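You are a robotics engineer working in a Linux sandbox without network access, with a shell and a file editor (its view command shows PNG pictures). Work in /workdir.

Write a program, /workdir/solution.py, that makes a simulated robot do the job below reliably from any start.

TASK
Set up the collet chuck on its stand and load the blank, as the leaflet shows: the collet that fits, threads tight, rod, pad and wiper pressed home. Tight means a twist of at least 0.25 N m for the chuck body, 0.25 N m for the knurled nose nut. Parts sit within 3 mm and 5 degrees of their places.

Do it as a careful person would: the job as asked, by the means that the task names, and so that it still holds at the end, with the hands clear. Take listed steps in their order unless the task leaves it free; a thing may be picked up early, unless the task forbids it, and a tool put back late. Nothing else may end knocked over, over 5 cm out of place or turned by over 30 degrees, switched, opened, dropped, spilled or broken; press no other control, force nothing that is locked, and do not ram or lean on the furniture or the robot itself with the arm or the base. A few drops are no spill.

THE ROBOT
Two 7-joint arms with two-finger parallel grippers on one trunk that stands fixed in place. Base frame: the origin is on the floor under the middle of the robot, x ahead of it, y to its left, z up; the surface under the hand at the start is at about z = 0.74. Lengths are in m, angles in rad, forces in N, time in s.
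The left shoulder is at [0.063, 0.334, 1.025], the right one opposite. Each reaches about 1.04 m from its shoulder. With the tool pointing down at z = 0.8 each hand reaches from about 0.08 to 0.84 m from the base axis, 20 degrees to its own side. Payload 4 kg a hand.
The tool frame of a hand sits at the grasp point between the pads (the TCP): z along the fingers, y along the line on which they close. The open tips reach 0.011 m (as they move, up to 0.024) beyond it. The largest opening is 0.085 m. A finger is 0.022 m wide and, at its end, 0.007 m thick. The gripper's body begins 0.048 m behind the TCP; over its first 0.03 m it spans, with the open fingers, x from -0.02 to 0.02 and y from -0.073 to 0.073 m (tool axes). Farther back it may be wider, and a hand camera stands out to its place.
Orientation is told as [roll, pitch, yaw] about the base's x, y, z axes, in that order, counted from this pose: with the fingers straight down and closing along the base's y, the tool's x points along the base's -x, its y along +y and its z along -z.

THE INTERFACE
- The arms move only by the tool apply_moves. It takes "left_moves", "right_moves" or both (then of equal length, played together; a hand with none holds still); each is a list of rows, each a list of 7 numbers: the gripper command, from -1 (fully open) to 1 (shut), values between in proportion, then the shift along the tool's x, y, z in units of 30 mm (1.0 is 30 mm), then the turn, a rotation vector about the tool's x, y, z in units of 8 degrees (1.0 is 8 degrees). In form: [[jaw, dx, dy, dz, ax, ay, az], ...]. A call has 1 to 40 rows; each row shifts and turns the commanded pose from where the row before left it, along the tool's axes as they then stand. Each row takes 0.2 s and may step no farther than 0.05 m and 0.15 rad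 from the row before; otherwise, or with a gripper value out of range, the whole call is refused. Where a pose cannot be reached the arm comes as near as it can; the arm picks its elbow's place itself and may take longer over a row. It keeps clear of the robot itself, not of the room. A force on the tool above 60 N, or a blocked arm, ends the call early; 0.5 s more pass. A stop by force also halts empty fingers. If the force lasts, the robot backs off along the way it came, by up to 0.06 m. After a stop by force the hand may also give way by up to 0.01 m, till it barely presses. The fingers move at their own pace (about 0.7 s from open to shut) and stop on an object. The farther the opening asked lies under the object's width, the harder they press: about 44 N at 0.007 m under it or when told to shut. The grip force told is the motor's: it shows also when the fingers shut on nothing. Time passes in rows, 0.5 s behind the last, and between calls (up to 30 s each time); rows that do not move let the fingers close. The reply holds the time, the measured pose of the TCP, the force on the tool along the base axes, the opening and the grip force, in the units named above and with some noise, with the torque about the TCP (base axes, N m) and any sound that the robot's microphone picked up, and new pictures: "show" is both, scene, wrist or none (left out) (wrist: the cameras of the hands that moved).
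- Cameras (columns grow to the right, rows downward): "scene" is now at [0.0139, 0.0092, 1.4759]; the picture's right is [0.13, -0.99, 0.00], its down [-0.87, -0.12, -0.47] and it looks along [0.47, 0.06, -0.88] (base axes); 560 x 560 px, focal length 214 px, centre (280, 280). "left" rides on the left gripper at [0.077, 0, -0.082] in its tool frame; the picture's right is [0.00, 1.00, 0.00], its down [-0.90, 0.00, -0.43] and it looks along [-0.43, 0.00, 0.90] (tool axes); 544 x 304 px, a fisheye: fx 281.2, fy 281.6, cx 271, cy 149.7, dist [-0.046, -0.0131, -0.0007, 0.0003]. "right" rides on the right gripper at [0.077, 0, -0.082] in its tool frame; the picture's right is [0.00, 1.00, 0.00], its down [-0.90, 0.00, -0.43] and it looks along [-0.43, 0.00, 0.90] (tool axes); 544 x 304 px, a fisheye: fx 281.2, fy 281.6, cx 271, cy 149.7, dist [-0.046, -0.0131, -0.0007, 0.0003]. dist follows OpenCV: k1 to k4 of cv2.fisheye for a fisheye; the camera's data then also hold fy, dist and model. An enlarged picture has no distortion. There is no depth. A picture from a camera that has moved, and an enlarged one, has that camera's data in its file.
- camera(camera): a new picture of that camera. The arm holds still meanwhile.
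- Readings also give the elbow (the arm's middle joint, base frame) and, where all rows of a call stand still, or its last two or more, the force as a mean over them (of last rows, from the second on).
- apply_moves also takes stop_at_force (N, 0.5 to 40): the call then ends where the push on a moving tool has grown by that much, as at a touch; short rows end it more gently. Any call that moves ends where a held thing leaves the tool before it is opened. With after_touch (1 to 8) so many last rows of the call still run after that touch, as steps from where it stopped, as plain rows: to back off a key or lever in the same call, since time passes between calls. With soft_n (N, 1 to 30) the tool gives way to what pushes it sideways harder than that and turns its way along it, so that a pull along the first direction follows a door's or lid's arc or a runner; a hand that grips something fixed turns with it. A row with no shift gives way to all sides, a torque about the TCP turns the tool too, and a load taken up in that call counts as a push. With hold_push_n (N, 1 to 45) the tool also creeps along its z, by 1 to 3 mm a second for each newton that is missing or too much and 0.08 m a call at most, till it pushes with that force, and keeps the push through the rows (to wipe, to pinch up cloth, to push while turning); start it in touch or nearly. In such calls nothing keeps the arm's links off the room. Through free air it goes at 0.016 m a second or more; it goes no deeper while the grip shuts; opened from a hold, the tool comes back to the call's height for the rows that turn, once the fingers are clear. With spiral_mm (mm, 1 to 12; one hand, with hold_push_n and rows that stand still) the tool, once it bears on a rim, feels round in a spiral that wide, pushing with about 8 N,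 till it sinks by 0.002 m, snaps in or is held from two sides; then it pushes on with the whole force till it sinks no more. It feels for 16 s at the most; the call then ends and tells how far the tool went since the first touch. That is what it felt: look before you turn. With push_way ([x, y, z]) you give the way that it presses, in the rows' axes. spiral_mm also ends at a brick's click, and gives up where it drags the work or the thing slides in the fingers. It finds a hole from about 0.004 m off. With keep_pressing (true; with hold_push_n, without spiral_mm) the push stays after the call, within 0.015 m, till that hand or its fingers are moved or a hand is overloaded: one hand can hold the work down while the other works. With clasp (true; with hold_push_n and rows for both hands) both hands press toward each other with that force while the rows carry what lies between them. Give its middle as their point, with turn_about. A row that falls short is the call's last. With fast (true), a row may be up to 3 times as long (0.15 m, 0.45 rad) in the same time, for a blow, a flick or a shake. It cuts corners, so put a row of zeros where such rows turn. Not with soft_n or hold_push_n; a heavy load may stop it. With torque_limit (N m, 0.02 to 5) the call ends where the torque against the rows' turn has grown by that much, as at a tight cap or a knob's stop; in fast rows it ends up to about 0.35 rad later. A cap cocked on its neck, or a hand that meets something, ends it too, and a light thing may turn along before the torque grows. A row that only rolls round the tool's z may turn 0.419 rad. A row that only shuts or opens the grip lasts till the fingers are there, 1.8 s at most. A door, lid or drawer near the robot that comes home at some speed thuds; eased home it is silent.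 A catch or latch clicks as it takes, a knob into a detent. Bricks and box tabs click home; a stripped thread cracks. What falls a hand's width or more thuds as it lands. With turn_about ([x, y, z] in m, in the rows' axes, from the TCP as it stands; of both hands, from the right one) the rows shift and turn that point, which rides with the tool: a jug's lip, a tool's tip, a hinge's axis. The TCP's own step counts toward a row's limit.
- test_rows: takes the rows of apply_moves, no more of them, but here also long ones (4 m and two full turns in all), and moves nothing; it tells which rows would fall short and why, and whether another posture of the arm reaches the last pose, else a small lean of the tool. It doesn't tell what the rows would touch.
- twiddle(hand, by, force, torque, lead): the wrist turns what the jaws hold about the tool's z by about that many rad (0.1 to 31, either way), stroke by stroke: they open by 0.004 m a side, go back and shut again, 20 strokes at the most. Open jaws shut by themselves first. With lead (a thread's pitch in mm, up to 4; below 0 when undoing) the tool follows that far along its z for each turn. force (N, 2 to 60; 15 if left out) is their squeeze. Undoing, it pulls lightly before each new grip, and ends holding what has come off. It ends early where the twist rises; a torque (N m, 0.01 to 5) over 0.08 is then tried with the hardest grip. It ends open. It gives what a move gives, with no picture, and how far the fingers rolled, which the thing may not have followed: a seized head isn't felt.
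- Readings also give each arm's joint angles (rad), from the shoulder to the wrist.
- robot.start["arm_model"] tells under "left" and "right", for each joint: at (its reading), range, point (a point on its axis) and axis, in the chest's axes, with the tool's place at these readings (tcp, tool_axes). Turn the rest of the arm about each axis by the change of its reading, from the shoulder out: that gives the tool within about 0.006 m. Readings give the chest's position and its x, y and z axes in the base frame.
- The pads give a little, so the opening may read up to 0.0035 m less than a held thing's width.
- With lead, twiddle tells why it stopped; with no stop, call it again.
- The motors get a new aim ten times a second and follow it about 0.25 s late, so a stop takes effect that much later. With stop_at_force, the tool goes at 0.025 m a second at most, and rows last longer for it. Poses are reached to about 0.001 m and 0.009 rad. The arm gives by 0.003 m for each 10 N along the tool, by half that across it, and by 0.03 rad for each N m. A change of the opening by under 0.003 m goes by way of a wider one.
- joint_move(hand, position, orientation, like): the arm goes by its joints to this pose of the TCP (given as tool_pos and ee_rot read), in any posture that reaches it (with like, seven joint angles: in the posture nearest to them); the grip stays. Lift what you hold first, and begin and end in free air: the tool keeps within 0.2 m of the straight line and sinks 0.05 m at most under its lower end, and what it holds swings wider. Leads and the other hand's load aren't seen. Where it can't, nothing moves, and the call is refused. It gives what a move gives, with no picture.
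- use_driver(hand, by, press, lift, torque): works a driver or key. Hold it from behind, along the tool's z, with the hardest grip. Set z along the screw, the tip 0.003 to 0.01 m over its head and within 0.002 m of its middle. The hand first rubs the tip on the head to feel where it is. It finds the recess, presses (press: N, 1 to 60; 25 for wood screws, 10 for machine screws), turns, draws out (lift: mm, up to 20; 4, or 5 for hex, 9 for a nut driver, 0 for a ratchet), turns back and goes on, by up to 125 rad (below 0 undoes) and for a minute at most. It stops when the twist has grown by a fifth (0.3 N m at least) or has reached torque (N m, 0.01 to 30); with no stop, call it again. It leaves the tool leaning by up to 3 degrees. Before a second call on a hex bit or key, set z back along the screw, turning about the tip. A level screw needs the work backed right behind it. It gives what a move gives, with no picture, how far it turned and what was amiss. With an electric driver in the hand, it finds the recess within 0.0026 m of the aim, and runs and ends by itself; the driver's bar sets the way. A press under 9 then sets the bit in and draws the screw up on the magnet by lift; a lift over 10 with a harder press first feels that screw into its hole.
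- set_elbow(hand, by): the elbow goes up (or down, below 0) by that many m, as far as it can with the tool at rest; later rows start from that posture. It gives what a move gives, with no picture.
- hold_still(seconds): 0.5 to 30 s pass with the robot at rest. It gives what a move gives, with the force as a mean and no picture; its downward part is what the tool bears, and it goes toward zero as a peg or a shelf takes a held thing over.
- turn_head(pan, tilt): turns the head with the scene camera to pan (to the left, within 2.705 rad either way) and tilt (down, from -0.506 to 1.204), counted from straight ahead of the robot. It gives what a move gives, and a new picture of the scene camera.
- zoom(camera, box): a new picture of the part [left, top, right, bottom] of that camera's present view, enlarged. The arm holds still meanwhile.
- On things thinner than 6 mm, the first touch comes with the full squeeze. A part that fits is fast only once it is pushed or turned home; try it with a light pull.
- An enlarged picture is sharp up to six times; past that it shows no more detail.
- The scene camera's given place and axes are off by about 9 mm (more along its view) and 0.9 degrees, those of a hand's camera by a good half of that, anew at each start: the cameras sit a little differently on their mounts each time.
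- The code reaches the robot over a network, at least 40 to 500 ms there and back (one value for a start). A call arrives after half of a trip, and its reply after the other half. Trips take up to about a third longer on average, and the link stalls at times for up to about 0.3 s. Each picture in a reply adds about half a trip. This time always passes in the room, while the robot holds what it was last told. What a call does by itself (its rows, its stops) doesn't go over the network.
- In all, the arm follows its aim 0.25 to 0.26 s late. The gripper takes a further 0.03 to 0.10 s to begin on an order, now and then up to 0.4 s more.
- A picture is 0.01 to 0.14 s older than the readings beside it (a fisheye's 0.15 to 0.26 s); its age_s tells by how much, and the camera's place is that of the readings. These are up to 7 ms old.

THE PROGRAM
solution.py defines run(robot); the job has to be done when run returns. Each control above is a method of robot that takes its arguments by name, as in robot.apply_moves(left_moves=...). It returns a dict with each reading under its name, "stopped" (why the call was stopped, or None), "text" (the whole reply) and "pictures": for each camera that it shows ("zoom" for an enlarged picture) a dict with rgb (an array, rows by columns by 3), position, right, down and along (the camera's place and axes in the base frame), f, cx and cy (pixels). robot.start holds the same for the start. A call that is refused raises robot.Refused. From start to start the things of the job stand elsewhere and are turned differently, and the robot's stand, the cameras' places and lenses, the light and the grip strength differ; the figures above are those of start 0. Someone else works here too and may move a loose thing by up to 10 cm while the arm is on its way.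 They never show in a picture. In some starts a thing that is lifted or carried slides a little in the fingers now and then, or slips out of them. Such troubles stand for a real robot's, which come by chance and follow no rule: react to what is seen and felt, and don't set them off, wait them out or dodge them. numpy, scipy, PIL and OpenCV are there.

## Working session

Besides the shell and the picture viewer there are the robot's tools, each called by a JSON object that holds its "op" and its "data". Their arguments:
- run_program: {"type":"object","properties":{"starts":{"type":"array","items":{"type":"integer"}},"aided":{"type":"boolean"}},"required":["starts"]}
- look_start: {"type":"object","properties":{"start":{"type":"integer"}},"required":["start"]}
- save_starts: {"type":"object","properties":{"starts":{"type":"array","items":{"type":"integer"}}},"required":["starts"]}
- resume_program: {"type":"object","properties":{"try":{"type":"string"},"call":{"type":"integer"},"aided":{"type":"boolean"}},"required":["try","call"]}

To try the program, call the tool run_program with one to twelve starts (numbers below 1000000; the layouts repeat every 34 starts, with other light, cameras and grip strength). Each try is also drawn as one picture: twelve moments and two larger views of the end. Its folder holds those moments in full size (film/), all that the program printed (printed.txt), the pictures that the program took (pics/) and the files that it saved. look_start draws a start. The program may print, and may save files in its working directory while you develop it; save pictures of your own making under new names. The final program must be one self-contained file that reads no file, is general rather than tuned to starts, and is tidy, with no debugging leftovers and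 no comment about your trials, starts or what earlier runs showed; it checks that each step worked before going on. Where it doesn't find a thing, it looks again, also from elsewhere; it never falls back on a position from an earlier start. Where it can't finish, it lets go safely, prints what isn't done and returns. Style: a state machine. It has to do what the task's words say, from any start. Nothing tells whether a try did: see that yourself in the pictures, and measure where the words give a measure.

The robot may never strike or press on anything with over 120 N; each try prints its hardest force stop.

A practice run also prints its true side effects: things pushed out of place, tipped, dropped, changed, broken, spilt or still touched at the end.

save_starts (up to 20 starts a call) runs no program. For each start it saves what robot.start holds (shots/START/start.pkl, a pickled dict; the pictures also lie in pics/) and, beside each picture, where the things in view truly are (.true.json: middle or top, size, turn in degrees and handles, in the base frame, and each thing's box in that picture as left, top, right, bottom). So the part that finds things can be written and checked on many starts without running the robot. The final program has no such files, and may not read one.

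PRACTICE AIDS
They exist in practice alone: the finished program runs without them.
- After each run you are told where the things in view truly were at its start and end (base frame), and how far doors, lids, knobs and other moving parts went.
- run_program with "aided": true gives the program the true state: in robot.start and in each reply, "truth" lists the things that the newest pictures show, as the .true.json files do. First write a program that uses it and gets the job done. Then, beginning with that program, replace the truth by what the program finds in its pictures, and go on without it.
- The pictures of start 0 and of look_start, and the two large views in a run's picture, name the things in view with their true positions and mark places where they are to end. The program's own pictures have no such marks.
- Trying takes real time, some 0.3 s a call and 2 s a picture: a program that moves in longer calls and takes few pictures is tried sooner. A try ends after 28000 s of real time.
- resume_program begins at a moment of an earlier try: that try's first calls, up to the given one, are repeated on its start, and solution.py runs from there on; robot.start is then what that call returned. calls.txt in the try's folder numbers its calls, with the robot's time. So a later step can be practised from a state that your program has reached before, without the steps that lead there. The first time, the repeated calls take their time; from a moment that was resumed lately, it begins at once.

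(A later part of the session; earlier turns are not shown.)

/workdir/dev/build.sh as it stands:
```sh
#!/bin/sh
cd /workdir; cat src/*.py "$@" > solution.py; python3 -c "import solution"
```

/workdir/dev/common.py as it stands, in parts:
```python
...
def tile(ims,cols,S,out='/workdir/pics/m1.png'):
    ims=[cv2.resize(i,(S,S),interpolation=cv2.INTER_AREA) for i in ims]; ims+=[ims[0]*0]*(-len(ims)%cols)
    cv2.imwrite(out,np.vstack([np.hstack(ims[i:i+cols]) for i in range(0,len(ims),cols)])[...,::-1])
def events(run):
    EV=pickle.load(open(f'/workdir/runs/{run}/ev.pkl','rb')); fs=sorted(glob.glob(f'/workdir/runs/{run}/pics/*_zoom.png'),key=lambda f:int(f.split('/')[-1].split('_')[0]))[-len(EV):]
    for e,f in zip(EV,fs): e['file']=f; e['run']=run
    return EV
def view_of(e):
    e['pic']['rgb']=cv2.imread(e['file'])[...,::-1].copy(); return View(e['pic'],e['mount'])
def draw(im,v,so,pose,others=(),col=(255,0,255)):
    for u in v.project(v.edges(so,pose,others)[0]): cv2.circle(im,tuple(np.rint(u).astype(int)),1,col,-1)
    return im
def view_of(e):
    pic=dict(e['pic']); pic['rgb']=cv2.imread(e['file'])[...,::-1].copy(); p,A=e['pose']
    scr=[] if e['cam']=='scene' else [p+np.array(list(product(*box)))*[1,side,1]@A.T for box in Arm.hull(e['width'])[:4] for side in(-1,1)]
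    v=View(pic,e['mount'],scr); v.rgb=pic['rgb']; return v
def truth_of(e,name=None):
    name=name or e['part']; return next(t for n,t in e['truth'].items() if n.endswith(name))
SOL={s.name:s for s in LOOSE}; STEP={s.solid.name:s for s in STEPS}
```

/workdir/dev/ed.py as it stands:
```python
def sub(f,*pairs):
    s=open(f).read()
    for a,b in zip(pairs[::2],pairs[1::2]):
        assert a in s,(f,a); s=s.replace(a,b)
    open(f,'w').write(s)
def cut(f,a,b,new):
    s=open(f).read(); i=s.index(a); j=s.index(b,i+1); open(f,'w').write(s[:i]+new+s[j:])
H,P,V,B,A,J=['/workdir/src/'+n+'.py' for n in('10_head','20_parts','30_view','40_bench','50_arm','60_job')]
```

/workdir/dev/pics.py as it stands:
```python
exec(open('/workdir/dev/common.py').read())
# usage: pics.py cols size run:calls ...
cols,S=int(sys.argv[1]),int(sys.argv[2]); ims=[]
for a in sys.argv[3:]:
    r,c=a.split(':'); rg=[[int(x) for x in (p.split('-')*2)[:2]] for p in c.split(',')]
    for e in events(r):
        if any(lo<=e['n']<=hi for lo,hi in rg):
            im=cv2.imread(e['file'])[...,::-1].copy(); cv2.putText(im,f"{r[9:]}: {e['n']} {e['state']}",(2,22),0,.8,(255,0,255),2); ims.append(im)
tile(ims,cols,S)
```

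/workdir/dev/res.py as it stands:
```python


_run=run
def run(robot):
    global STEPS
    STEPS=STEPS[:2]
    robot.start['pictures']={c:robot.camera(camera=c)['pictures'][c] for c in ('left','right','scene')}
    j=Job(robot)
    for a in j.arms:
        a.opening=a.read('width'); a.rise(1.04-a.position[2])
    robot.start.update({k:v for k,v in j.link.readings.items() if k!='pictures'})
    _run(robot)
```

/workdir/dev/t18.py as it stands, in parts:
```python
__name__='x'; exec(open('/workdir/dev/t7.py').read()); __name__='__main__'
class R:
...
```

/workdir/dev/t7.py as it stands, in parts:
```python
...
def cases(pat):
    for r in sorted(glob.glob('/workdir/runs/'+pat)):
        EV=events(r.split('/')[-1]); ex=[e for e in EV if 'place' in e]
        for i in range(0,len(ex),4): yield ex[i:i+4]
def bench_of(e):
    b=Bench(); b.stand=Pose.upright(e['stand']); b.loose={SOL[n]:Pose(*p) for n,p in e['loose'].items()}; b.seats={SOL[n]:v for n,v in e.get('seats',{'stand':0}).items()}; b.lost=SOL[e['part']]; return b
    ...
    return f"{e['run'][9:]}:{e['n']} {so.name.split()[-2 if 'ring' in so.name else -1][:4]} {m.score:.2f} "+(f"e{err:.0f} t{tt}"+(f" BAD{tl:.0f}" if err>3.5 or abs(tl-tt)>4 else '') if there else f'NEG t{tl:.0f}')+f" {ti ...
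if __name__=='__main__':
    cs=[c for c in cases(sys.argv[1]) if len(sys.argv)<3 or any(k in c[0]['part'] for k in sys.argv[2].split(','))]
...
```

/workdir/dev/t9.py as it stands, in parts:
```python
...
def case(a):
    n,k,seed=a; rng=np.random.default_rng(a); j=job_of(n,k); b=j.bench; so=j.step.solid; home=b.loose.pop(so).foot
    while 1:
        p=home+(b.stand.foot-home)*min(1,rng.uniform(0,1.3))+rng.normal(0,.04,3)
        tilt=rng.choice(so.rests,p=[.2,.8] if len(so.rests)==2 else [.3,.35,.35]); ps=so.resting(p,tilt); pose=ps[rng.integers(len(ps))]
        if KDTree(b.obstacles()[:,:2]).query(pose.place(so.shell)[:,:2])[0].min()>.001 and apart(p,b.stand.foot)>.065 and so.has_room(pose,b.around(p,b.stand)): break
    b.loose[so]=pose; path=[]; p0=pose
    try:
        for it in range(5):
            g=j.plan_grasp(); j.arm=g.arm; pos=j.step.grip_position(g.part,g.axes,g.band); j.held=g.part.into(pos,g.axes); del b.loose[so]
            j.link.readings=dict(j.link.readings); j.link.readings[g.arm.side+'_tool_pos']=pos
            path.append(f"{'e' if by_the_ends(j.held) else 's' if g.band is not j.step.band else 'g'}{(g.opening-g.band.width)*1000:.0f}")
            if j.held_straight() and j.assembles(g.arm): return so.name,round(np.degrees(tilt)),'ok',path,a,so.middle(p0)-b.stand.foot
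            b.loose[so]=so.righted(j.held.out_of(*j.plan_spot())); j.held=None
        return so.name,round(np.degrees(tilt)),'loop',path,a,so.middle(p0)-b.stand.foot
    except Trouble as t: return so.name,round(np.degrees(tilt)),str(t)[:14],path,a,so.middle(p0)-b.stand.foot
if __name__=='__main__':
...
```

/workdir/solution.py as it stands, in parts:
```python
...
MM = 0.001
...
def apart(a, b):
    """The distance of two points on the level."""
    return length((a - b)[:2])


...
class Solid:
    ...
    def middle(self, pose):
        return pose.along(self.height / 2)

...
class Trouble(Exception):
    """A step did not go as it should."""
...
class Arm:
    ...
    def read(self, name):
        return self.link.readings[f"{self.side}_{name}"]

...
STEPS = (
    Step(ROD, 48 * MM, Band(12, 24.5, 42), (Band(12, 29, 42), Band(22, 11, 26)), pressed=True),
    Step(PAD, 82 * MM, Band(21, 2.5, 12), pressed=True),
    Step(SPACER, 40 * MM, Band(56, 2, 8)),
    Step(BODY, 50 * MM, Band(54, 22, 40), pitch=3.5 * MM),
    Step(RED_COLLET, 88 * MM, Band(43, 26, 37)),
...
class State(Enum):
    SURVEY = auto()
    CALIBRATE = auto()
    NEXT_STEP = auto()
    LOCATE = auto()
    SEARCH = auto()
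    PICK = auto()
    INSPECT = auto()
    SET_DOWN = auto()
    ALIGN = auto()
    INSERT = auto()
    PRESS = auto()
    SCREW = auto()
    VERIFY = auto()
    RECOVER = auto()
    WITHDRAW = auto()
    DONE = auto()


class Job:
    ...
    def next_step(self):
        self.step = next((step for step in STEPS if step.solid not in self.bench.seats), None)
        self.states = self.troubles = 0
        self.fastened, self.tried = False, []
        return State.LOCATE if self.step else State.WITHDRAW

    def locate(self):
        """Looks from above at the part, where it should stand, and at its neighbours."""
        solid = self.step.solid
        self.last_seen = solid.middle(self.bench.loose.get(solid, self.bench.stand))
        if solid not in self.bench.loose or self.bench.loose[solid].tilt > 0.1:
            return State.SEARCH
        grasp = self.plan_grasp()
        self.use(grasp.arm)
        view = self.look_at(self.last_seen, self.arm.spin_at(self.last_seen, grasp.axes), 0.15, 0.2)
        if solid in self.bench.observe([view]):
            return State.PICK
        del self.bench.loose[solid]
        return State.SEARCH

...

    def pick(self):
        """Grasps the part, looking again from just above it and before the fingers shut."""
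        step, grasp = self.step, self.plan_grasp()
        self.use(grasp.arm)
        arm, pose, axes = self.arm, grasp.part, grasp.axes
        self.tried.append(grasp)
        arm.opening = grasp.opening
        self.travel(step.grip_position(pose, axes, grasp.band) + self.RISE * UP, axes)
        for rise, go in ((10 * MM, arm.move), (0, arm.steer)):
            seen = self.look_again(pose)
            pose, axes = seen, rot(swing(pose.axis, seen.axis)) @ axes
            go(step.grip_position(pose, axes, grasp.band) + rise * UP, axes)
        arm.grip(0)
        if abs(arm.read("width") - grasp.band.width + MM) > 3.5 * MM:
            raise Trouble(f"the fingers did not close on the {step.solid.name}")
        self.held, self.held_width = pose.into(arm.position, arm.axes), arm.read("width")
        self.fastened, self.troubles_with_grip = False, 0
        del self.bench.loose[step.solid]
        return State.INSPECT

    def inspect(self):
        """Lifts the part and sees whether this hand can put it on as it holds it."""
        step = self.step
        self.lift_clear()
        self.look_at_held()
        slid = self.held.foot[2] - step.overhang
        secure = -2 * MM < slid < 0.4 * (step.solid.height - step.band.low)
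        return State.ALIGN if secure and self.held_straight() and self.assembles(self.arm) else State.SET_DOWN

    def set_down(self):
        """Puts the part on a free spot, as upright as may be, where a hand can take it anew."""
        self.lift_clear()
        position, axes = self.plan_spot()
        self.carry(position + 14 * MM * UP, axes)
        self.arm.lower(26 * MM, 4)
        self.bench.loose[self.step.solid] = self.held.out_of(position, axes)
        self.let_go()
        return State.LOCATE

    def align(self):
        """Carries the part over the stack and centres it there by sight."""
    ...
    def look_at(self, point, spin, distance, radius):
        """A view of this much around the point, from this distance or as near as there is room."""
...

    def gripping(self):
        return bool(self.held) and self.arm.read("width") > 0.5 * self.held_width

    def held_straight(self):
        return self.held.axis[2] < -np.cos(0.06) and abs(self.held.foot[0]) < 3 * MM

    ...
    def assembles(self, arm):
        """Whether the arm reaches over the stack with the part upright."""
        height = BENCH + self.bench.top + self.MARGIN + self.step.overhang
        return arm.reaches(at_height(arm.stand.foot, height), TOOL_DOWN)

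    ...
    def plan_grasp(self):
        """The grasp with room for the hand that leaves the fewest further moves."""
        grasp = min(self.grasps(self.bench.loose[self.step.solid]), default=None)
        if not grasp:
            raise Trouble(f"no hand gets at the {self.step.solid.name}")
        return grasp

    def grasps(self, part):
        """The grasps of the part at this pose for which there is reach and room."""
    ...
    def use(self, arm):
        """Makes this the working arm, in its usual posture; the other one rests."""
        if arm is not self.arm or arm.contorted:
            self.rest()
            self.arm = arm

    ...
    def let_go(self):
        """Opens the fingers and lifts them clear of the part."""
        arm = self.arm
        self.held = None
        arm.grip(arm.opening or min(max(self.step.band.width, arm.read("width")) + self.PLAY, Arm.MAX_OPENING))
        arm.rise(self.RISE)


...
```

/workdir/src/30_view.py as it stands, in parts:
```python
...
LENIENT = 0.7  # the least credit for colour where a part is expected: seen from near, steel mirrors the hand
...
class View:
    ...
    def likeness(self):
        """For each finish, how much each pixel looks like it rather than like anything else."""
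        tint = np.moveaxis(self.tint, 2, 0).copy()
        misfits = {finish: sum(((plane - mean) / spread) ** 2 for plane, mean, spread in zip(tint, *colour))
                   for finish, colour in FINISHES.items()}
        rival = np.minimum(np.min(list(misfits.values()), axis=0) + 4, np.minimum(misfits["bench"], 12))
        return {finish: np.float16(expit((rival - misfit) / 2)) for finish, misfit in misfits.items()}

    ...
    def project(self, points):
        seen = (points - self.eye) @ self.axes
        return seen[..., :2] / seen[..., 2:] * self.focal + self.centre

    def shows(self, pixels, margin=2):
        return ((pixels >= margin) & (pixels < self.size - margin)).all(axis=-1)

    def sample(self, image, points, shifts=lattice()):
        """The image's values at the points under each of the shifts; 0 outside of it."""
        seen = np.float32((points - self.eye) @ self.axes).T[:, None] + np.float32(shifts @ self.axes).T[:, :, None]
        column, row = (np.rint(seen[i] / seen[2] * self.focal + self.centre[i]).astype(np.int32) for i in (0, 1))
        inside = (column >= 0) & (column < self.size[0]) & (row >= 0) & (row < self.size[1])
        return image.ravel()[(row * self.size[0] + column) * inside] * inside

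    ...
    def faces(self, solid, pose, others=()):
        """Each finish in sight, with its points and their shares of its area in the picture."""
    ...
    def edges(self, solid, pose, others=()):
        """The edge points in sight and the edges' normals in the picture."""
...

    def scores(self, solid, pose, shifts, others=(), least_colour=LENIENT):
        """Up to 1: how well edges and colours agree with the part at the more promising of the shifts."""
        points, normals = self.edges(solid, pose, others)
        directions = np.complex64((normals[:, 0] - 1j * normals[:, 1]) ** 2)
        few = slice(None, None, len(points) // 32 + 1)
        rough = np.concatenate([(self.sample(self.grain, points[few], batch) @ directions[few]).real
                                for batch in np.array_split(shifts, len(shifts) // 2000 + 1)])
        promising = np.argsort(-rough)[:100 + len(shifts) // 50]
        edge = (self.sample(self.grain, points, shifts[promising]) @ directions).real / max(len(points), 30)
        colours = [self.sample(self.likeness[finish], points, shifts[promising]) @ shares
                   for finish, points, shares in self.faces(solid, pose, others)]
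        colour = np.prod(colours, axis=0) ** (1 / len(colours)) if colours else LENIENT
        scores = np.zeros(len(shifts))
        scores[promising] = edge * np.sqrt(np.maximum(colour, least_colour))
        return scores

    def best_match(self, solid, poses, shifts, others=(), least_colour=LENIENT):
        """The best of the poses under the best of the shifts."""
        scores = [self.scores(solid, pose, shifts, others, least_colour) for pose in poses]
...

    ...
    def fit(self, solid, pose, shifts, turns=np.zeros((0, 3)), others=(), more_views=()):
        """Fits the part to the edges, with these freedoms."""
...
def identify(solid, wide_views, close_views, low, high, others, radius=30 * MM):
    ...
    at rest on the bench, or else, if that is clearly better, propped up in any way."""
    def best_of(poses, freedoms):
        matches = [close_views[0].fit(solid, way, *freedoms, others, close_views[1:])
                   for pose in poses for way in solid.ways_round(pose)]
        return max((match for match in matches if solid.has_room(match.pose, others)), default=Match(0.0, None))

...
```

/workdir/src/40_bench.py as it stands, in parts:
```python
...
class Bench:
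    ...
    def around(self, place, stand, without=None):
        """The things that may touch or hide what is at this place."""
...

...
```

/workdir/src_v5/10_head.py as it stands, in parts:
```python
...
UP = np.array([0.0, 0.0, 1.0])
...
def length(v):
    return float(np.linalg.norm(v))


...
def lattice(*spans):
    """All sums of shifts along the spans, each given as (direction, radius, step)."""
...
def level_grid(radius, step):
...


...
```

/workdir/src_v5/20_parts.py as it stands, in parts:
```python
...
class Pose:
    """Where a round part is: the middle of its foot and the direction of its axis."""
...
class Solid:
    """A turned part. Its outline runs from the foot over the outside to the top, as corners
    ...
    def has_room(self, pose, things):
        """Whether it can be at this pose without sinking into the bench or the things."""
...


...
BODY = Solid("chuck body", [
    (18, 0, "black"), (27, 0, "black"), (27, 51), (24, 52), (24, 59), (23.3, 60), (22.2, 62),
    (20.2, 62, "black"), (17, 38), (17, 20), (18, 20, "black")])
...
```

View /workdir/pics/m1.png

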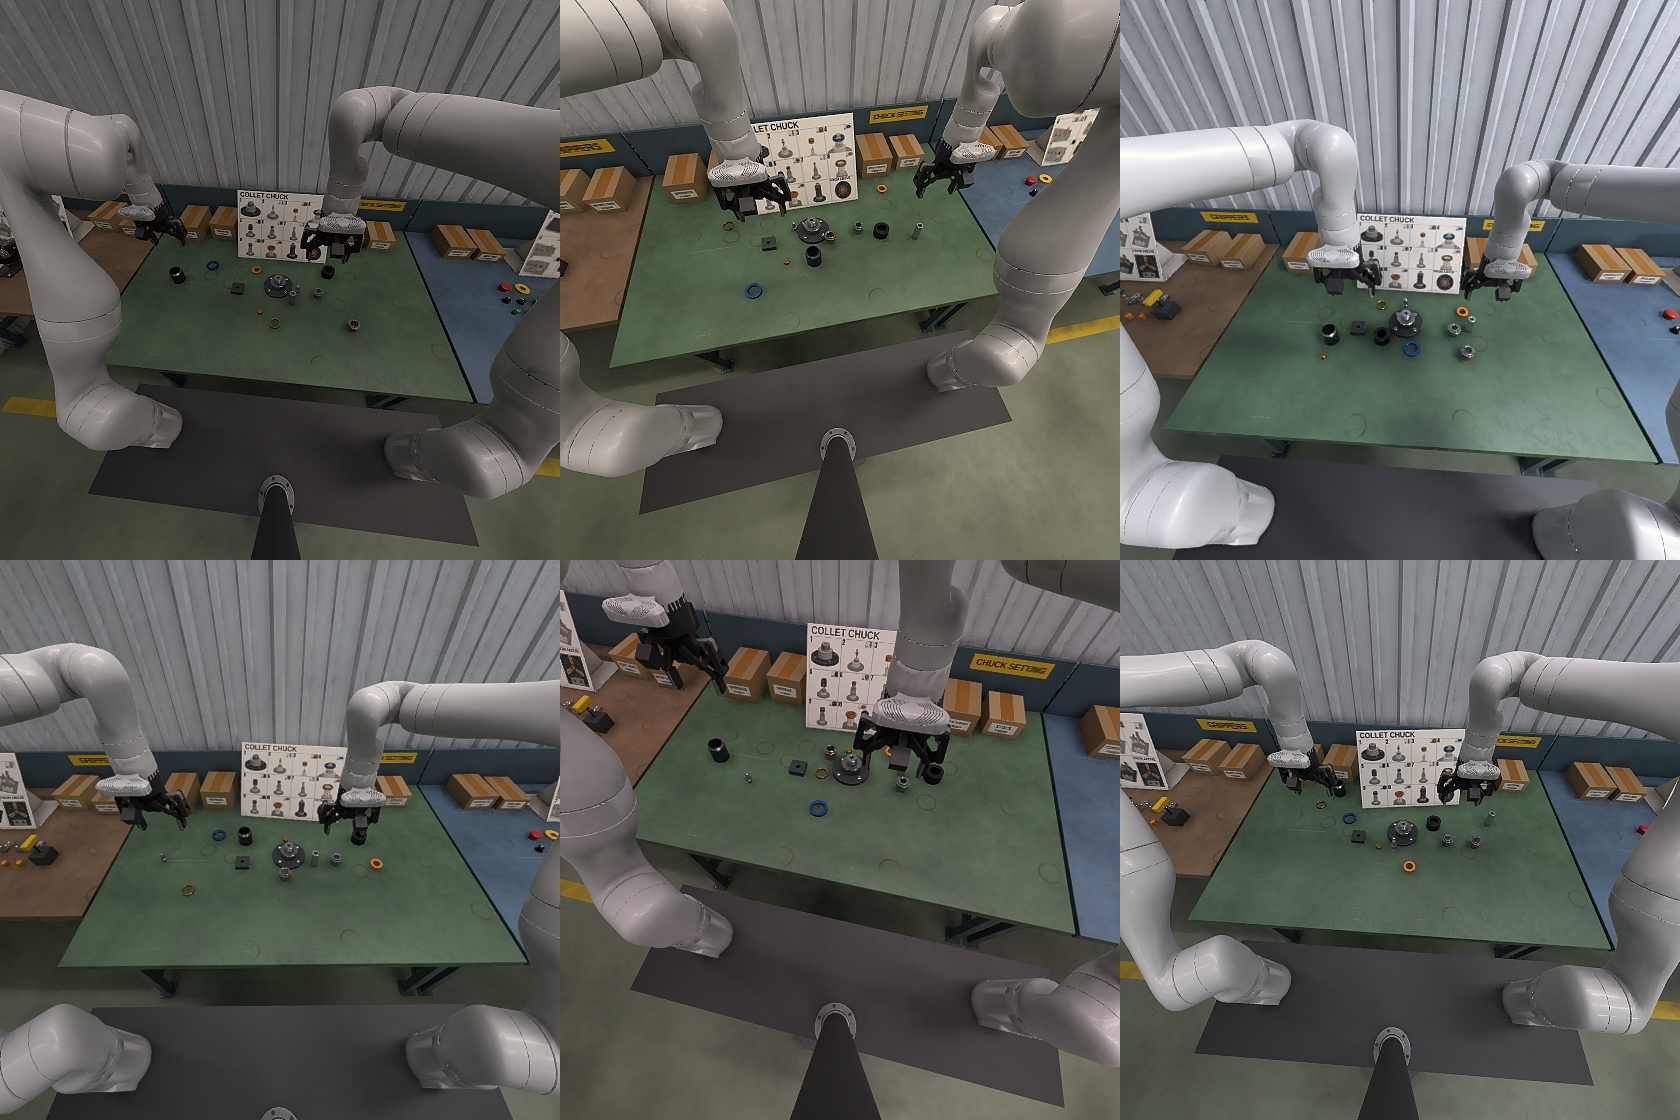

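```bash
cd /workdir && python3 - <<'EOF'
exec(open('/workdir/dev/ed.py').read())
sub(J,'''    SEARCH = auto()
''','''    SEARCH = auto()
    MAKE_ROOM = auto()
''',
'''        self.step = next((step for step in STEPS if step.solid not in self.bench.seats), None)
        self.states''','''        self.step = self.due_step()
        self.states''',
'''        grasp = self.plan_grasp()
        self.use(grasp.arm)
        view = self.look_at(self.last_seen,''','''        grasp = self.plan_grasp()
        if not grasp:
            return State.SEARCH
        self.use(grasp.arm)
        view = self.look_at(self.last_seen,''',
'''    def pick(self):
''','''    def make_room(self):
        """Turns to the nearest neighbour of a part that no hand gets at, to put that one aside."""
        gaps = {step: apart(self.bench.loose[step.solid].foot, self.last_seen) - step.solid.radius
                for step in STEPS if step is not self.step and step.solid in self.bench.loose}
        if min(gaps.values(), default=np.inf) > self.step.solid.extent + 60 * MM:
            raise Trouble(f"no hand gets at the {self.step.solid.name}")
        self.step = min(gaps, key=gaps.get)
        return State.LOCATE

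    def pick(self):
''',
'''        step, grasp = self.step, self.plan_grasp()
''','''        step, grasp = self.step, self.plan_grasp()
        if not grasp:
            return State.MAKE_ROOM
''',
'''"""Lifts the part and sees whether this hand can put it on as it holds it."""''',
'''"""Lifts the part and sees whether this hand can now put it on as it holds it."""''',
'''        return State.ALIGN if secure and self.held_straight() and self.assembles(self.arm) else State.SET_DOWN
''','''        ready = step is self.due_step() and secure and self.held_straight() and self.assembles(self.arm)
        return State.ALIGN if ready else State.SET_DOWN
''',
'''        self.let_go()
        return State.LOCATE
''','''        self.let_go()
        self.step = self.due_step()
        return State.LOCATE
''',
'''    def gripping(self):
''','''    def due_step(self):
        return next((step for step in STEPS if step.solid not in self.bench.seats), None)

    def gripping(self):
''',
'''that leaves the fewest further moves."""
        grasp = min(self.grasps(self.bench.loose[self.step.solid]), default=None)
        if not grasp:
            raise Trouble(f"no hand gets at the {self.step.solid.name}")
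        return grasp
''','''that leaves the fewest further moves, or None."""
        return min(self.grasps(self.bench.loose[self.step.solid]), default=None)
''',
'''        if solid not in self.bench.loose or self.bench.loose[solid].tilt > 0.1:
            return State.SEARCH
        grasp = self.plan_grasp()
        if not grasp:
''','''        grasp = solid in self.bench.loose and self.bench.loose[solid].tilt < 0.1 and self.plan_grasp()
        if not grasp:
''')
sub('/workdir/dev/t9.py','g=j.plan_grasp(); j.arm','g=j.plan_grasp()\n            if not g: raise Trouble("no hand"+str([s.name.split()[-2][:5] for s,q in b.loose.items() if s is not so and apart(q.foot,so.middle(p0))<s.radius+so.extent+.03]).replace("\'",""))\n            j.arm','str(t)[:14]','str(t)[:30]')
EOF
dev/build.sh; awk 'length>120' solution.py; tail -8 dev/t9.py
```

```text
    L=[1,2,3,5,6,7,8,9,10,11,12]
    for n in L: setup(n)
    ks=[int(c) for c in sys.argv[1]]
    with Pool(2) as p: out=p.map(case,[(n,k,s) for n in L for k in ks for s in range(int(sys.argv[2]))],1)
    for k,v in sorted(Counter((o[0],o[1],o[2],len(o[3])) for o in out).items()): print(*k,':',v,end=' | ')
    print()
    for o in out:
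        if o[2]!='ok': print(*o[:-1],o[-1][:2]*1000)
```

```bash
cd /workdir && time OMP_NUM_THREADS=1 timeout 570 python3 dev/t9.py 012345678 2
```

```text
real	9m30.010s
user	0m0.420s
sys	0m0.061s
```

```bash
cd /workdir && pkill -f t9.py; (OMP_NUM_THREADS=1 nohup python3 dev/t9.py 012345678 2 > /tmp/t9.out 2>&1 &) ; sleep 1; echo started
```

```text
started
```

```bash
cd /workdir && grep -n -A12 "== DROP brass" runs/030_start61/log.txt | cut -c1-150; grep -E "examine" runs/030_start61/log.txt | head -3; sed -e '/STEPS/d' dev/res.py > dev/res2.py; dev/build.sh dev/logger.py dev/res2.py
```

```text
82:== DROP brass stop pad 71
83-  #67 114.9 l apply31 p [560.3  72.7 140.1] spin 3.2 lean 0.076 F [-0.9 -0.4  0.2] w 20.8 J [ 0.6  0.7  0.1  1.4 -0.   1.   0.1]
84-      MOVED brass stop pad [0.562, 0.073, 0.861] [0.563, 0.075, 0.747] 180
85-  #68 116.1 l apply1 p [560.3  72.7 140.2] spin 3.2 lean 0.076 F [-1.1 -0.1 -1. ] w 51.1 heard: thud
86-== RECOVER brass stop pad (call 69) cpu 24
87-  #70 118.5 l apply1 p [560.3  72.7 140.1] spin 3.2 lean 0.076 F [ 0.5 -0.7 -0.2] w 51.1
88-  #71 120.1 l apply5 p [560.9  72.9 189.4] spin 3.2 lean 0.076 F [ 0.5 -0.6 -0.2] w 51.1
89-== SEARCH brass stop pad (call 71) cpu 24
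90-  #72 121.6 l apply4 p [559.8  73.  180.3] spin 3.2 lean 0.004 F [-0.6  0.   0.1] w 84.7
91-  #74 126.2 l apply6 p [564.8  72.8 113.2] spin 3.2 lean 0.003 F [ 0.6  0.1 -0.6] w 84.7
92-  #77 130.6 l apply16 p [564.5  74.7 114.6] spin 1.4 lean 0.002 F [ 0.  -0.5  0.2] w 84.7 J [ 0.8  0.8  0.6  1.3 -0.5  1.1 -1.4]
93-    @79 examine [564.4  74. ] 0.75 [563.9  75.    7.5] tilt 180.0 | T [563.  75.   7.] tilt 180 yaw -34.0 cpu 3
94-== PICK brass stop pad (call 79) cpu 29
    @79 examine [564.4  74. ] 0.75 [563.9  75.    7.5] tilt 180.0 | T [563.  75.   7.] tilt 180 yaw -34.0 cpu 3
    @87 examine [563.9  75. ] 0.74 [563.9  75.1   6.8] tilt 180.0 | T [563.  75.   7.] tilt 180 yaw -34.0 cpu 3
    @95 examine [563.9  75.1] 0.74 [563.8  74.9   6.9] tilt 180.0 | T [563.  75.   7.] tilt 180 yaw -34.0 cpu 3
```

{"op": "resume_program", "data": {"try": "030_start61", "call": 146, "aided": true}}

```text
start 61: the program ran to its end; ended at 1207 s after 438 calls; force stops 0; side effects: none; picture: runs/031_start61/film.png
truly, at the start (base frame, m): blue spacer ring middle [0.491, -0.014, 0.745], turned 74.0 degrees; red band collet middle [0.474, -0.195, 0.761], turned 124.0 degrees; slim sleeve blank middle [0.578, -0.216, 0.775], turned 37.0 degrees; bronze thrust ring middle [0.675, 0.107, 0.744], turned 49.0 degrees; stop rod middle [0.677, 0.015, 0.762], turned -12.0 degrees; brass stop pad middle [0.447, 0.279, 0.747], turned -30.0 degrees; chuck body middle [0.514, 0.266, 0.771], turned -3.0 degrees; knurled nose nut middle [0.525, 0.091, 0.758], turned -28.0 degrees; orange wiper ring middle [0.654, -0.202, 0.747], turned -156.0 degrees; green band collet middle [0.56, -0.16, 0.761], turned -90.0 degrees; stop rod holder middle [0.56, 0.18,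 0.749], turned -90.0 degrees; chuck leaflet middle [0.853, 0.008, 0.873], turned -92.0 degrees
truly, at the end (base frame, m): blue spacer ring middle [0.596, 0.01, 0.785], turned 82.0 degrees; red band collet middle [0.595, 0.009, 0.848], turned 139.0 degrees; slim sleeve blank middle [0.595, 0.01, 0.871], turned 55.0 degrees; bronze thrust ring middle [0.594, 0.009, 0.868], turned 39.0 degrees; chuck body middle [0.595, 0.01, 0.821], turned -34.0 degrees; knurled nose nut middle [0.595, 0.01, 0.861], turned -46.0 degrees; orange wiper ring middle [0.595, 0.01, 0.881], turned -136.0 degrees
PICK: the fingers did not close on the brass stop pad
PICK: the brass stop pad is the other way round
The chuck is set up and the blank is loaded.
```

```bash
cd /workdir && dev/build.sh; grep -E "^==|examine|TROUBLE|MOVED" runs/031_start61/log.txt | cut -c1-150 | head -70; cat /tmp/t9.out
```

```text
== SURVEY  (call 0) cpu 1
== CALIBRATE  (call 11) cpu 10
== NEXT_STEP  (call 28) cpu 15
== LOCATE stop rod (call 28) cpu 15
== SEARCH stop rod (call 28) cpu 15
    @34 examine [596.3  10.1] 0.67 [596.1  10.2  69.1] tilt 0.5 | T [595.  10.  70.] tilt 0 yaw -16.0 cpu 14
== VERIFY stop rod (call 34) cpu 29
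== PRESS stop rod (call 36) cpu 29
== VERIFY stop rod (call 46) cpu 29
== NEXT_STEP stop rod (call 48) cpu 29
== LOCATE brass stop pad (call 48) cpu 29
== SEARCH brass stop pad (call 48) cpu 30
    @55 examine [ 810.2 -144.6] 0.45 [ 779.7 -145.9   16. ] tilt 77.9 | T [563.  75.   7.] tilt 180 yaw -34.0 cpu 6
    @63 examine [661.1  33.4] 0.5 [655.2  46.2  14.1] tilt 80.7 | T [563.  75.   7.] tilt 180 yaw -34.0 cpu 7
== PICK brass stop pad (call 63) cpu 46
!! TROUBLE the fingers did not close on the brass stop pad | T [563.  75.   7.] tilt 180 yaw -34.0
== RECOVER brass stop pad (call 76) cpu 48
== SEARCH brass stop pad (call 78) cpu 48
    @84 examine [659.3  39.4] 0.3 [658.8  36.5  10.2] tilt 90.0 | T [563.  75.   7.] tilt 180 yaw -34.0 cpu 7
    @92 examine [564.5  74.9] 0.81 [564.   75.    6.9] tilt 180.0 | T [563.  75.   7.] tilt 180 yaw -34.0 cpu 3
== PICK brass stop pad (call 92) cpu 60
== MAKE_ROOM brass stop pad (call 92) cpu 62
== LOCATE knurled nose nut (call 92) cpu 62
== PICK knurled nose nut (call 94) cpu 65
== INSPECT knurled nose nut (call 103) cpu 67
== SET_DOWN knurled nose nut (call 105) cpu 68
== LOCATE brass stop pad (call 109) cpu 74
== PICK brass stop pad (call 111) cpu 77
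!! TROUBLE the brass stop pad is the other way round | T [563.  75.   7.] tilt 180 yaw -34.0
== RECOVER brass stop pad (call 113) cpu 79
== SEARCH brass stop pad (call 115) cpu 79
    @121 examine [563.8  75.5] 0.8 [563.9  75.3   6.3] tilt 180.0 | T [563.  75.   7.] tilt 180 yaw -34.0 cpu 2
== PICK brass stop pad (call 121) cpu 82
== INSPECT brass stop pad (call 128) cpu 85
== SET_DOWN brass stop pad (call 130) cpu 85
      MOVED brass stop pad [0.39, -0.087, 0.756] [0.391, -0.087, 0.751] 90
== LOCATE brass stop pad (call 134) cpu 87
== SEARCH brass stop pad (call 134) cpu 87
    @140 examine [390. -90.] 0.74 [391.7 -87.3  10.7] tilt 90.0 | T [391. -87.  11.] tilt 90 yaw -52.0 cpu 2
== PICK brass stop pad (call 140) cpu 89
== INSPECT brass stop pad (call 146) cpu 90
== SET_DOWN brass stop pad (call 148) cpu 90
== LOCATE brass stop pad (call 152) cpu 96
== PICK brass stop pad (call 154) cpu 97
== INSPECT brass stop pad (call 165) cpu 99
== ALIGN brass stop pad (call 167) cpu 99
== INSERT brass stop pad (call 174) cpu 100
== VERIFY brass stop pad (call 179) cpu 100
== NEXT_STEP brass stop pad (call 181) cpu 100
== LOCATE blue spacer ring (call 181) cpu 100
== PICK blue spacer ring (call 183) cpu 103
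== INSPECT blue spacer ring (call 192) cpu 106
== ALIGN blue spacer ring (call 194) cpu 106
== INSERT blue spacer ring (call 204) cpu 107
== VERIFY blue spacer ring (call 214) cpu 107
== NEXT_STEP blue spacer ring (call 216) cpu 108
== LOCATE chuck body (call 216) cpu 108
== PICK chuck body (call 218) cpu 109
== INSPECT chuck body (call 230) cpu 111
== ALIGN chuck body (call 232) cpu 111
== INSERT chuck body (call 238) cpu 112
== SCREW chuck body (call 244) cpu 112
== VERIFY chuck body (call 251) cpu 112
== NEXT_STEP chuck body (call 253) cpu 112
== LOCATE red band collet (call 253) cpu 112
== PICK red band collet (call 256) cpu 115
== INSPECT red band collet (call 268) cpu 117
== ALIGN red band collet (call 270) cpu 117
== INSERT red band collet (call 280) cpu 118
== VERIFY red band collet (call 286) cpu 118
blue spacer ring 0 ok 1 : 4 | blue spacer ring 0 ok 2 : 1 | blue spacer ring 90 ok 2 : 15 | blue spacer ring 90 ok 3 : 2 | brass stop pad 0 ok 1 : 4 | brass stop pad 90 ok 2 : 8 | brass stop pad 90 ok 3 : 2 | brass stop pad 180 ok 3 : 7 | brass stop pad 180 ok 4 : 1 | bronze thrust ring 0 ok 1 : 6 | bronze thrust ring 90 ok 2 : 15 | bronze thrust ring 90 ok 3 : 1 | chuck body 0 ok 1 : 8 | chuck body 90 ok 2 : 5 | chuck body 180 ok 3 : 9 | knurled nose nut 0 ok 1 : 3 | knurled nose nut 90 ok 2 : 10 | knurled nose nut 180 ok 3 : 9 | orange wiper ring 0 ok 1 : 3 | orange wiper ring 90 ok 2 : 2 | orange wiper ring 90 ok 3 : 7 | orange wiper ring 180 ok 3 : 9 | orange wiper ring 180 ok 4 : 1 | red band collet 0 ok 1 : 7 | red band collet 0 ok 2 : 1 | red band collet 76 ok 2 : 4 | red band collet 76 ok 3 : 2 | red band collet 180 ok 3 : 7 | red band collet 180 ok 4 : 1 | sleeve blank 0 ok 1 : 4 | sleeve blank 0 ok 2 : 1 | sleeve blank 90 ok 2 : 17 | stop rod 0 ok 1 : 2 |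 stop rod 103 ok 2 : 6 | stop rod 103 ok 3 : 14 | 
```

```bash
cd /workdir && cat > dev/t19.py <<'EOF'
__name__='x'; exec(open('/workdir/dev/t7.py').read()); __name__='__main__'
ims=[]
for c in cases(sys.argv[1]):
    e=c[-1]
    if str(e['n']) not in sys.argv[2:]: continue
    so=SOL[e['part']]; pose=Pose(*e['result'][1:]); b=bench_of(e); others=b.around(e['place'],b.stand)
    for x in c[1::2]:
        v=view_of(x); ims.append(draw(v.rgb.copy(),v,so,pose,others))
        print(e['n'],v.scores(so,pose,lattice(),others),v.scores(so,pose,lattice(),others,0.),len(v.edges(so,pose,others)[0]),[(f,len(p)) for f,p,s in v.faces(so,pose,others)])
tile(ims,4,400)
EOF
OMP_NUM_THREADS=1 python3 dev/t19.py 031_start61 55 63
```

```text
55 [0.6] [0.29] 166 [('brass', 38), ('dim brass', 28)]
55 [0.41] [0.02] 165 [('brass', 38), ('dim brass', 29)]
63 [0.49] [0.01] 212 [('brass', 38), ('dim brass', 27)]
63 [0.53] [0.01] 212 [('brass', 38), ('dim brass', 28)]
```

View /workdir/pics/m1.png

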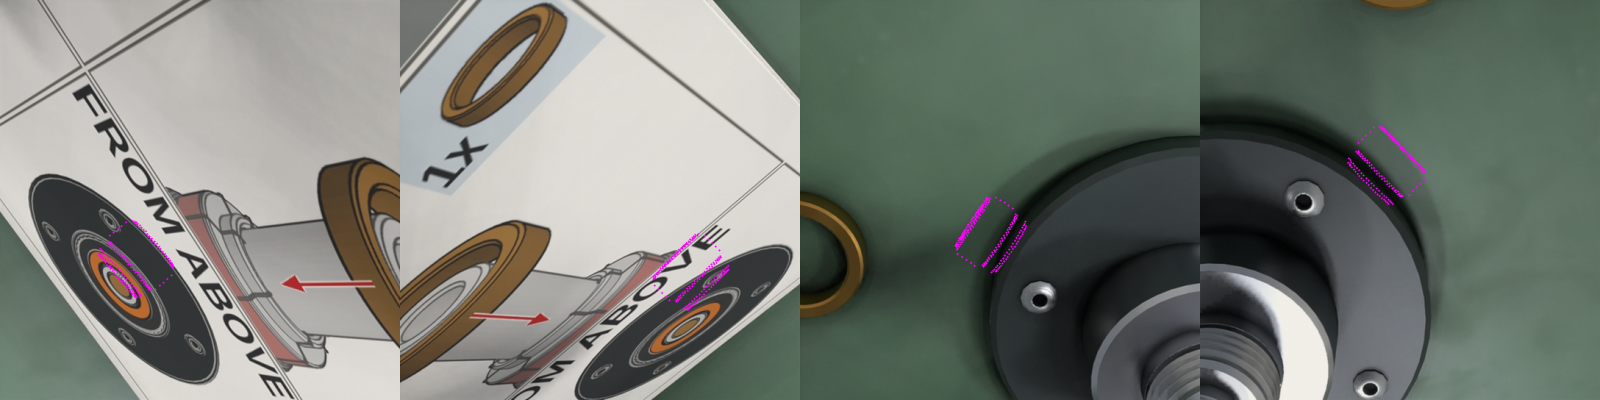

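```bash
cd /workdir && cat > dev/t20.py <<'EOF'
__name__='x'; exec(open('/workdir/dev/t7.py').read()); __name__='__main__'
from collections import defaultdict
cs=[c for pat in ('029*','022*','030*','031*') for c in cases(pat) if len(c)==4 and c[-1]['result'][0]>.3]
def one(c):
    e=c[-1]; so=SOL[e['part']]; pose=Pose(*e['result'][1:]); b=bench_of(e); others=b.around(e['place'],b.stand); col=[]
    for x in c:
        v=view_of(x); col.append(float((v.scores(so,pose,lattice(),others,0.)/(1e-9+v.scores(so,pose,lattice(),others,1.)))[0]**2))
    return so.name,length(so.middle(pose)-truth_of(e)['centre'])<.008,e['result'][0],col,e['run'][:3]+e['run'][-2:]+':'+str(e['n'])
with Pool(2) as p: out=p.map(one,cs,1)
D=defaultdict(list)
for o in out: D[o[:2]].append(o[2:])
for k,v in sorted(D.items()):
    v.sort(key=lambda o:np.mean(o[1])*(1 if k[1] else -1))
    print(k,len(v),'min score %.2f'%min(o[0] for o in v),*[f"{o[2]} {o[0]:.2f} {np.array(o[1])}" for o in v[:4 if k[1] else 6]],sep=' | ')
EOF
OMP_NUM_THREADS=1 python3 dev/t20.py
```

```text
('blue spacer ring', True) | 10 | min score 0.75 | 02253:207 0.75 [0.8  0.8  0.82 0.82] | 03057:167 0.90 [0.88 0.88 0.88 0.88] | 03057:186 0.90 [0.88 0.88 0.88 0.88] | 02957:342 0.91 [0.88 0.88 0.88 0.88]
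('brass stop pad', False) | 14 | min score 0.31 | 02250:163 0.43 [0.66 0.71 0.72 0.73] | 02250:149 0.38 [0.81 0.8  0.45 0.52] | 03161:55 0.45 [0.22 0.17 0.   0.  ] | 02250:271 0.38 [0.   0.01 0.   0.  ] | 02250:206 0.31 [0. 0. 0. 0.] | 02255:139 0.40 [0. 0. 0. 0.]
('brass stop pad', True) | 51 | min score 0.72 | 02253:161 0.83 [0.49 0.37 0.88 0.88] | 02959:129 0.77 [0.54 0.46 0.88 0.88] | 02959:153 0.75 [0.53 0.51 0.88 0.88] | 03061:95 0.74 [0.86 0.88 0.7  0.47]
('bronze thrust ring', True) | 10 | min score 0.83 | 03057:446 0.86 [0.79 0.78 0.87 0.88] | 02255:389 0.86 [0.85 0.87 0.84 0.86] | 02960:314 0.83 [0.86 0.86 0.85 0.86] | 03056:620 0.90 [0.85 0.84 0.88 0.88]
('chuck body', False) | 1 | min score 0.38 | 02963:308 0.38 [0.   0.   0.02 0.02]
('chuck body', True) | 11 | min score 0.49 | 02966:259 0.51 [0.53 0.54 0.56 0.56] | 03056:373 0.49 [0.62 0.61 0.53 0.53] | 03056:352 0.55 [0.57 0.56 0.64 0.63] | 03064:224 0.73 [0.58 0.57 0.63 0.64]
('knurled nose nut', False) | 2 | min score 0.31 | 02252:573 0.37 [0.02 0.02 0.02 0.02] | 02252:584 0.31 [0.01 0.02 0.   0.  ]
('knurled nose nut', True) | 8 | min score 0.64 | 02254:644 0.64 [0.67 0.69 0.6  0.62] | 02255:519 0.74 [0.66 0.64 0.68 0.67] | 02962:415 0.75 [0.78 0.75 0.63 0.6 ] | 03064:452 0.66 [0.62 0.62 0.78 0.8 ]
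('orange wiper ring', False) | 9 | min score 0.32 | 02965:578 0.32 [0.7 0.7 0.  0. ] | 02965:673 0.41 [0.   0.   0.08 0.06] | 02248:496 0.33 [0. 0. 0. 0.] | 02965:584 0.42 [0. 0. 0. 0.] | 02959:618 0.35 [0. 0. 0. 0.] | 02965:657 0.38 [0. 0. 0. 0.]
('orange wiper ring', True) | 21 | min score 0.75 | 02962:474 0.84 [0.8  0.82 0.72 0.78] | 02963:591 0.86 [0.82 0.83 0.78 0.81] | 02966:539 0.87 [0.79 0.82 0.81 0.82] | 02254:709 0.87 [0.77 0.81 0.84 0.85]
('red band collet', True) | 15 | min score 0.63 | 03080:215 0.63 [0.82 0.83 0.81 0.81] | 02254:465 0.64 [0.87 0.87 0.81 0.82] | 02254:446 0.81 [0.84 0.83 0.88 0.86] | 02253:304 0.73 [0.83 0.85 0.87 0.87]
('sleeve blank', True) | 12 | min score 0.66 | 02255:315 0.70 [0.7  0.7  0.88 0.88] | 02248:305 0.68 [0.87 0.85 0.85 0.86] | 02248:329 0.68 [0.88 0.88 0.88 0.88] | 02965:359 0.71 [0.88 0.88 0.88 0.88]
('stop rod', False) | 2 | min score 0.30 | 02956:58 0.30 [0.63 0.65 0.84 0.85] | 03056:63 0.33 [0.63 0.65 0.83 0.84]
('stop rod', True) | 35 | min score 0.52 | 02250:70 0.73 [0.83 0.82 0.69 0.73] | 02250:48 0.72 [0.83 0.84 0.8  0.78] | 02251:82 0.54 [0.85 0.85 0.78 0.77] | 03056:160 0.63 [0.8  0.82 0.84 0.85]
```

```bash
cd /workdir && OMP_NUM_THREADS=1 python3 dev/t19.py '0[23][09]_start[56]6' 373 259; cp pics/m1.png pics/m2.png; python3 dev/pics.py 4 400 030_start56:370,373 029_start66:256,259; python3 -c "
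import cv2,numpy as np
cv2.imwrite('/workdir/pics/m1.png',np.vstack([cv2.imread('/workdir/pics/m2.png'),cv2.imread('/workdir/pics/m1.png')]))"
```

```text
259 [0.56] [0.49] 244 [('black', 45)]
259 [0.5] [0.44] 242 [('black', 79)]
373 [0.52] [0.49] 235 [('black', 82)]
373 [0.48] [0.42] 234 [('black', 74)]
```

View /workdir/pics/m1.png

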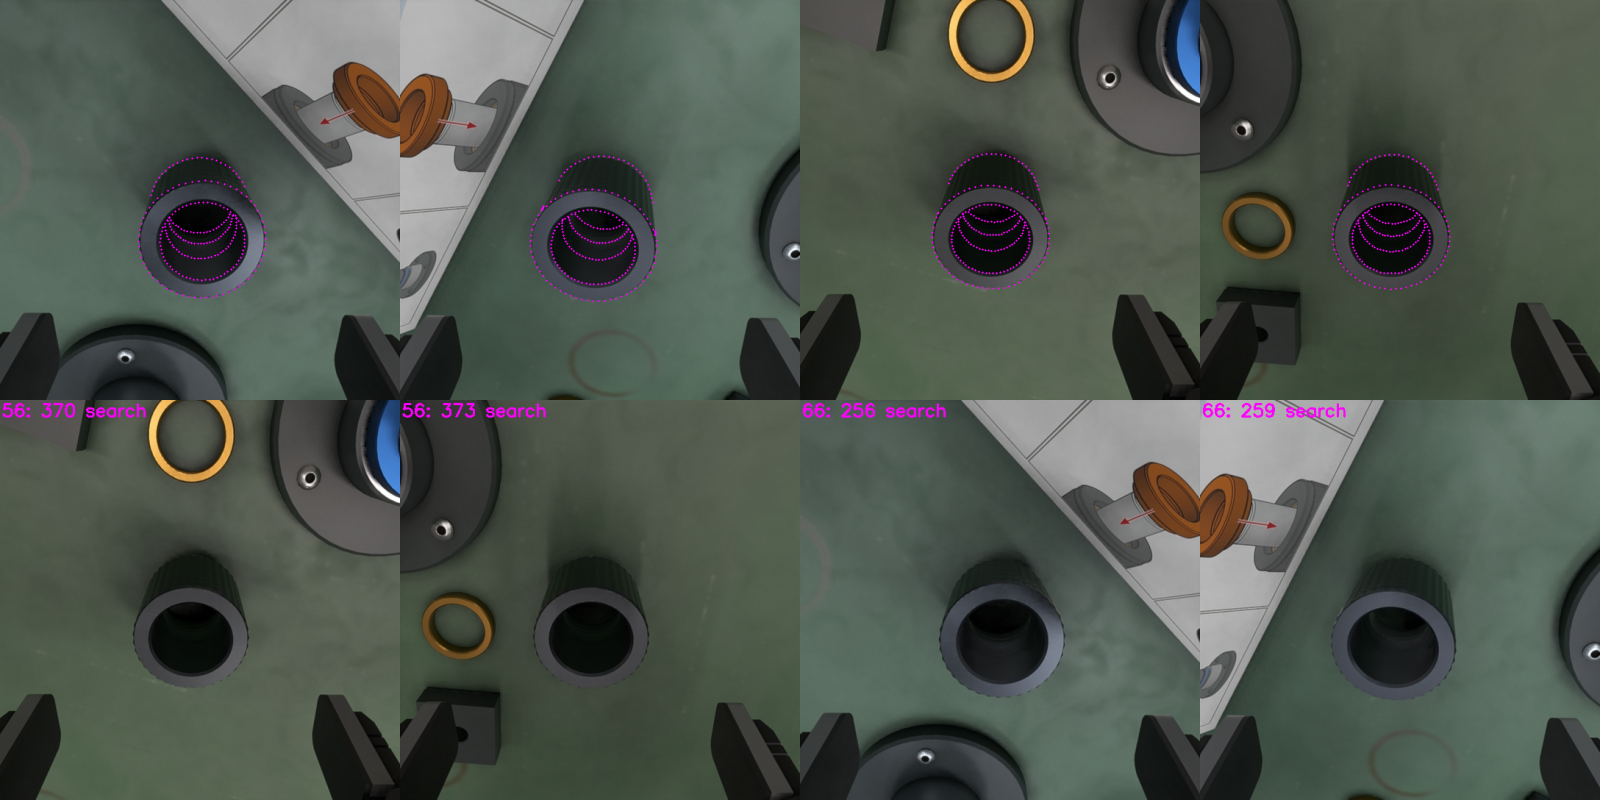

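```bash
cd /workdir && python3 - <<'EOF'
exec(open('/workdir/dev/ed.py').read())
sub(V,'''    def scores(self, solid, pose, shifts,''','''    def colours(self, solid, pose, shifts, others=()):
        """Up to 1: how well the colours agree with the part at each of the shifts."""
        colours = [self.sample(self.likeness[finish], points, shifts) @ shares
                   for finish, points, shares in self.faces(solid, pose, others)]
        return np.prod(colours, axis=0) ** (1 / len(colours)) if colours else np.full(len(shifts), LENIENT)

    def scores(self, solid, pose, shifts,''',
'''        colours = [self.sample(self.likeness[finish], points, shifts[promising]) @ shares
                   for finish, points, shares in self.faces(solid, pose, others)]
        colour = np.prod(colours, axis=0) ** (1 / len(colours)) if colours else LENIENT
''','''        colour = self.colours(solid, pose, shifts[promising], others)
''',
'''    def best_of(poses, freedoms):
''','''    def plausible(match):
        colour = np.mean([view.colours(solid, match.pose, lattice(), others) for view in close_views])
        return colour > 0.2 and solid.has_room(match.pose, others)

    def best_of(poses, freedoms):
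''',
'''max((match for match in matches if solid.has_room(match.pose, others)), default''','max(filter(plausible, matches), default')
EOF
dev/build.sh; cat > dev/t21.py <<'EOF'
__name__='x'; exec(open('/workdir/dev/t7.py').read()); __name__='__main__'
from collections import defaultdict
out_=[(27, 0, "black"), (27, 51), (24, 52), (24, 59), (23.3, 60), (22.2, 62),(20.2, 62, "black")]
VAR=[BODY,Solid('a',[(18,0,'black')]+out_),Solid('b',[(19.2,0,'black')]+out_),Solid('c',[(18,1.2),(19.2,0,'black')]+out_),Solid('d',[(18,1.2),(19.2,0,'black')]+out_+[(17,38)])]
def go2(r):
    out=[]
    for e in events(r.split('/')[-1]):
        if e['part']!='chuck body' and e['state']!='survey': continue
        try: t=truth_of(e,'chuck body')
        except StopIteration: continue
        c=np.array(t['centre'])
        if 2<t['tilt']<178: continue
        v=view_of(e); ax=UP*(1 if t['tilt']<5 else -1); pose=Pose(c-ax*.031,ax)
        if not v.shows(v.project(c),60) or v.sample(v.screened,c[None])[0,0]: continue
        sc=[]
        for so in VAR:
            m=v.best_match(so,[pose],level_grid(.03,.001) if e['cam']=='scene' else level_grid(.003,.0005),(),0. if e['state'] in('survey','locate') else .7)
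            if e['state'] not in('survey','locate'): m=v.fit(so,m.pose,np.eye(3)*MM)
            sc.append(m.score)
        out.append(((e['state'],e['cam']=='scene',t['tilt']>90),sc))
    return out
with Pool(2) as p: out=sum(p.map(go2,glob.glob('/workdir/runs/0[23][09]_*'),1),[])
D=defaultdict(list)
for k,s in out: D[k].append(s)
for k,v in sorted(D.items()): print(k,len(v),'min',np.min(v,0),'mean',np.mean(v,0))
EOF
OMP_NUM_THREADS=1 python3 dev/t21.py
```

```text
multiprocessing.pool.RemoteTraceback: 
"""
Traceback (most recent call last):
  File "/workdir/dev/t21.py", line 7, in go2
    for e in events(r.split('/')[-1]):
             ~~~~~~^^^^^^^^^^^^^^^^^^
  File "<string>", line 14, in events
FileNotFoundError: [Errno 2] No such file or directory: '/workdir/runs/020_start19/ev.pkl'
"""

The above exception was the direct cause of the following exception:

Traceback (most recent call last):
  File "/workdir/dev/t21.py", line 22, in <module>
    with Pool(2) as p: out=sum(p.map(go2,glob.glob('/workdir/runs/0[23][09]_*'),1),[])
                               ~~~~~^^^^^^^^^^^^^^^^^^^^^^^^^^^^^^^^^^^^^^^^^^^^^^
FileNotFoundError: [Errno 2] No such file or directory: '/workdir/runs/020_start19/ev.pkl'
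```

```bash
cd /workdir && sed -i "s#glob.glob('/workdir/runs/0\[23\]\[09\]_\*')#[r for k in ('022','029','030') for r in glob.glob(f'/workdir/runs/{k}_*')]#" dev/t21.py && OMP_NUM_THREADS=1 python3 dev/t21.py
```

```text
('align', False, False) 21 min [0.28 0.32 0.32 0.32 0.28] mean [0.67 0.76 0.76 0.76 0.68]
('inspect', False, False) 28 min [0.59 0.72 0.79 0.76 0.66] mean [0.73 0.84 0.84 0.84 0.74]
('inspect', False, True) 3 min [0.6  0.62 0.58 0.63 0.7 ] mean [0.66 0.67 0.66 0.67 0.71]
('locate', False, False) 28 min [0.63 0.62 0.64 0.63 0.64] mean [0.71 0.74 0.75 0.75 0.72]
('pick', False, False) 56 min [0.6  0.72 0.76 0.75 0.67] mean [0.69 0.8  0.81 0.81 0.74]
('pick', False, True) 6 min [0.6  0.64 0.64 0.66 0.67] mean [0.65 0.68 0.69 0.69 0.71]
('search', False, False) 9 min [0.59 0.64 0.67 0.67 0.65] mean [0.67 0.73 0.75 0.74 0.71]
('search', False, True) 15 min [0.47 0.56 0.63 0.63 0.6 ] mean [0.55 0.63 0.69 0.69 0.68]
('survey', True, False) 27 min [0.13 0.14 0.14 0.15 0.14] mean [0.67 0.72 0.72 0.72 0.67]
('verify', False, False) 21 min [0.49 0.57 0.58 0.56 0.56] mean [0.53 0.61 0.62 0.61 0.62]
```

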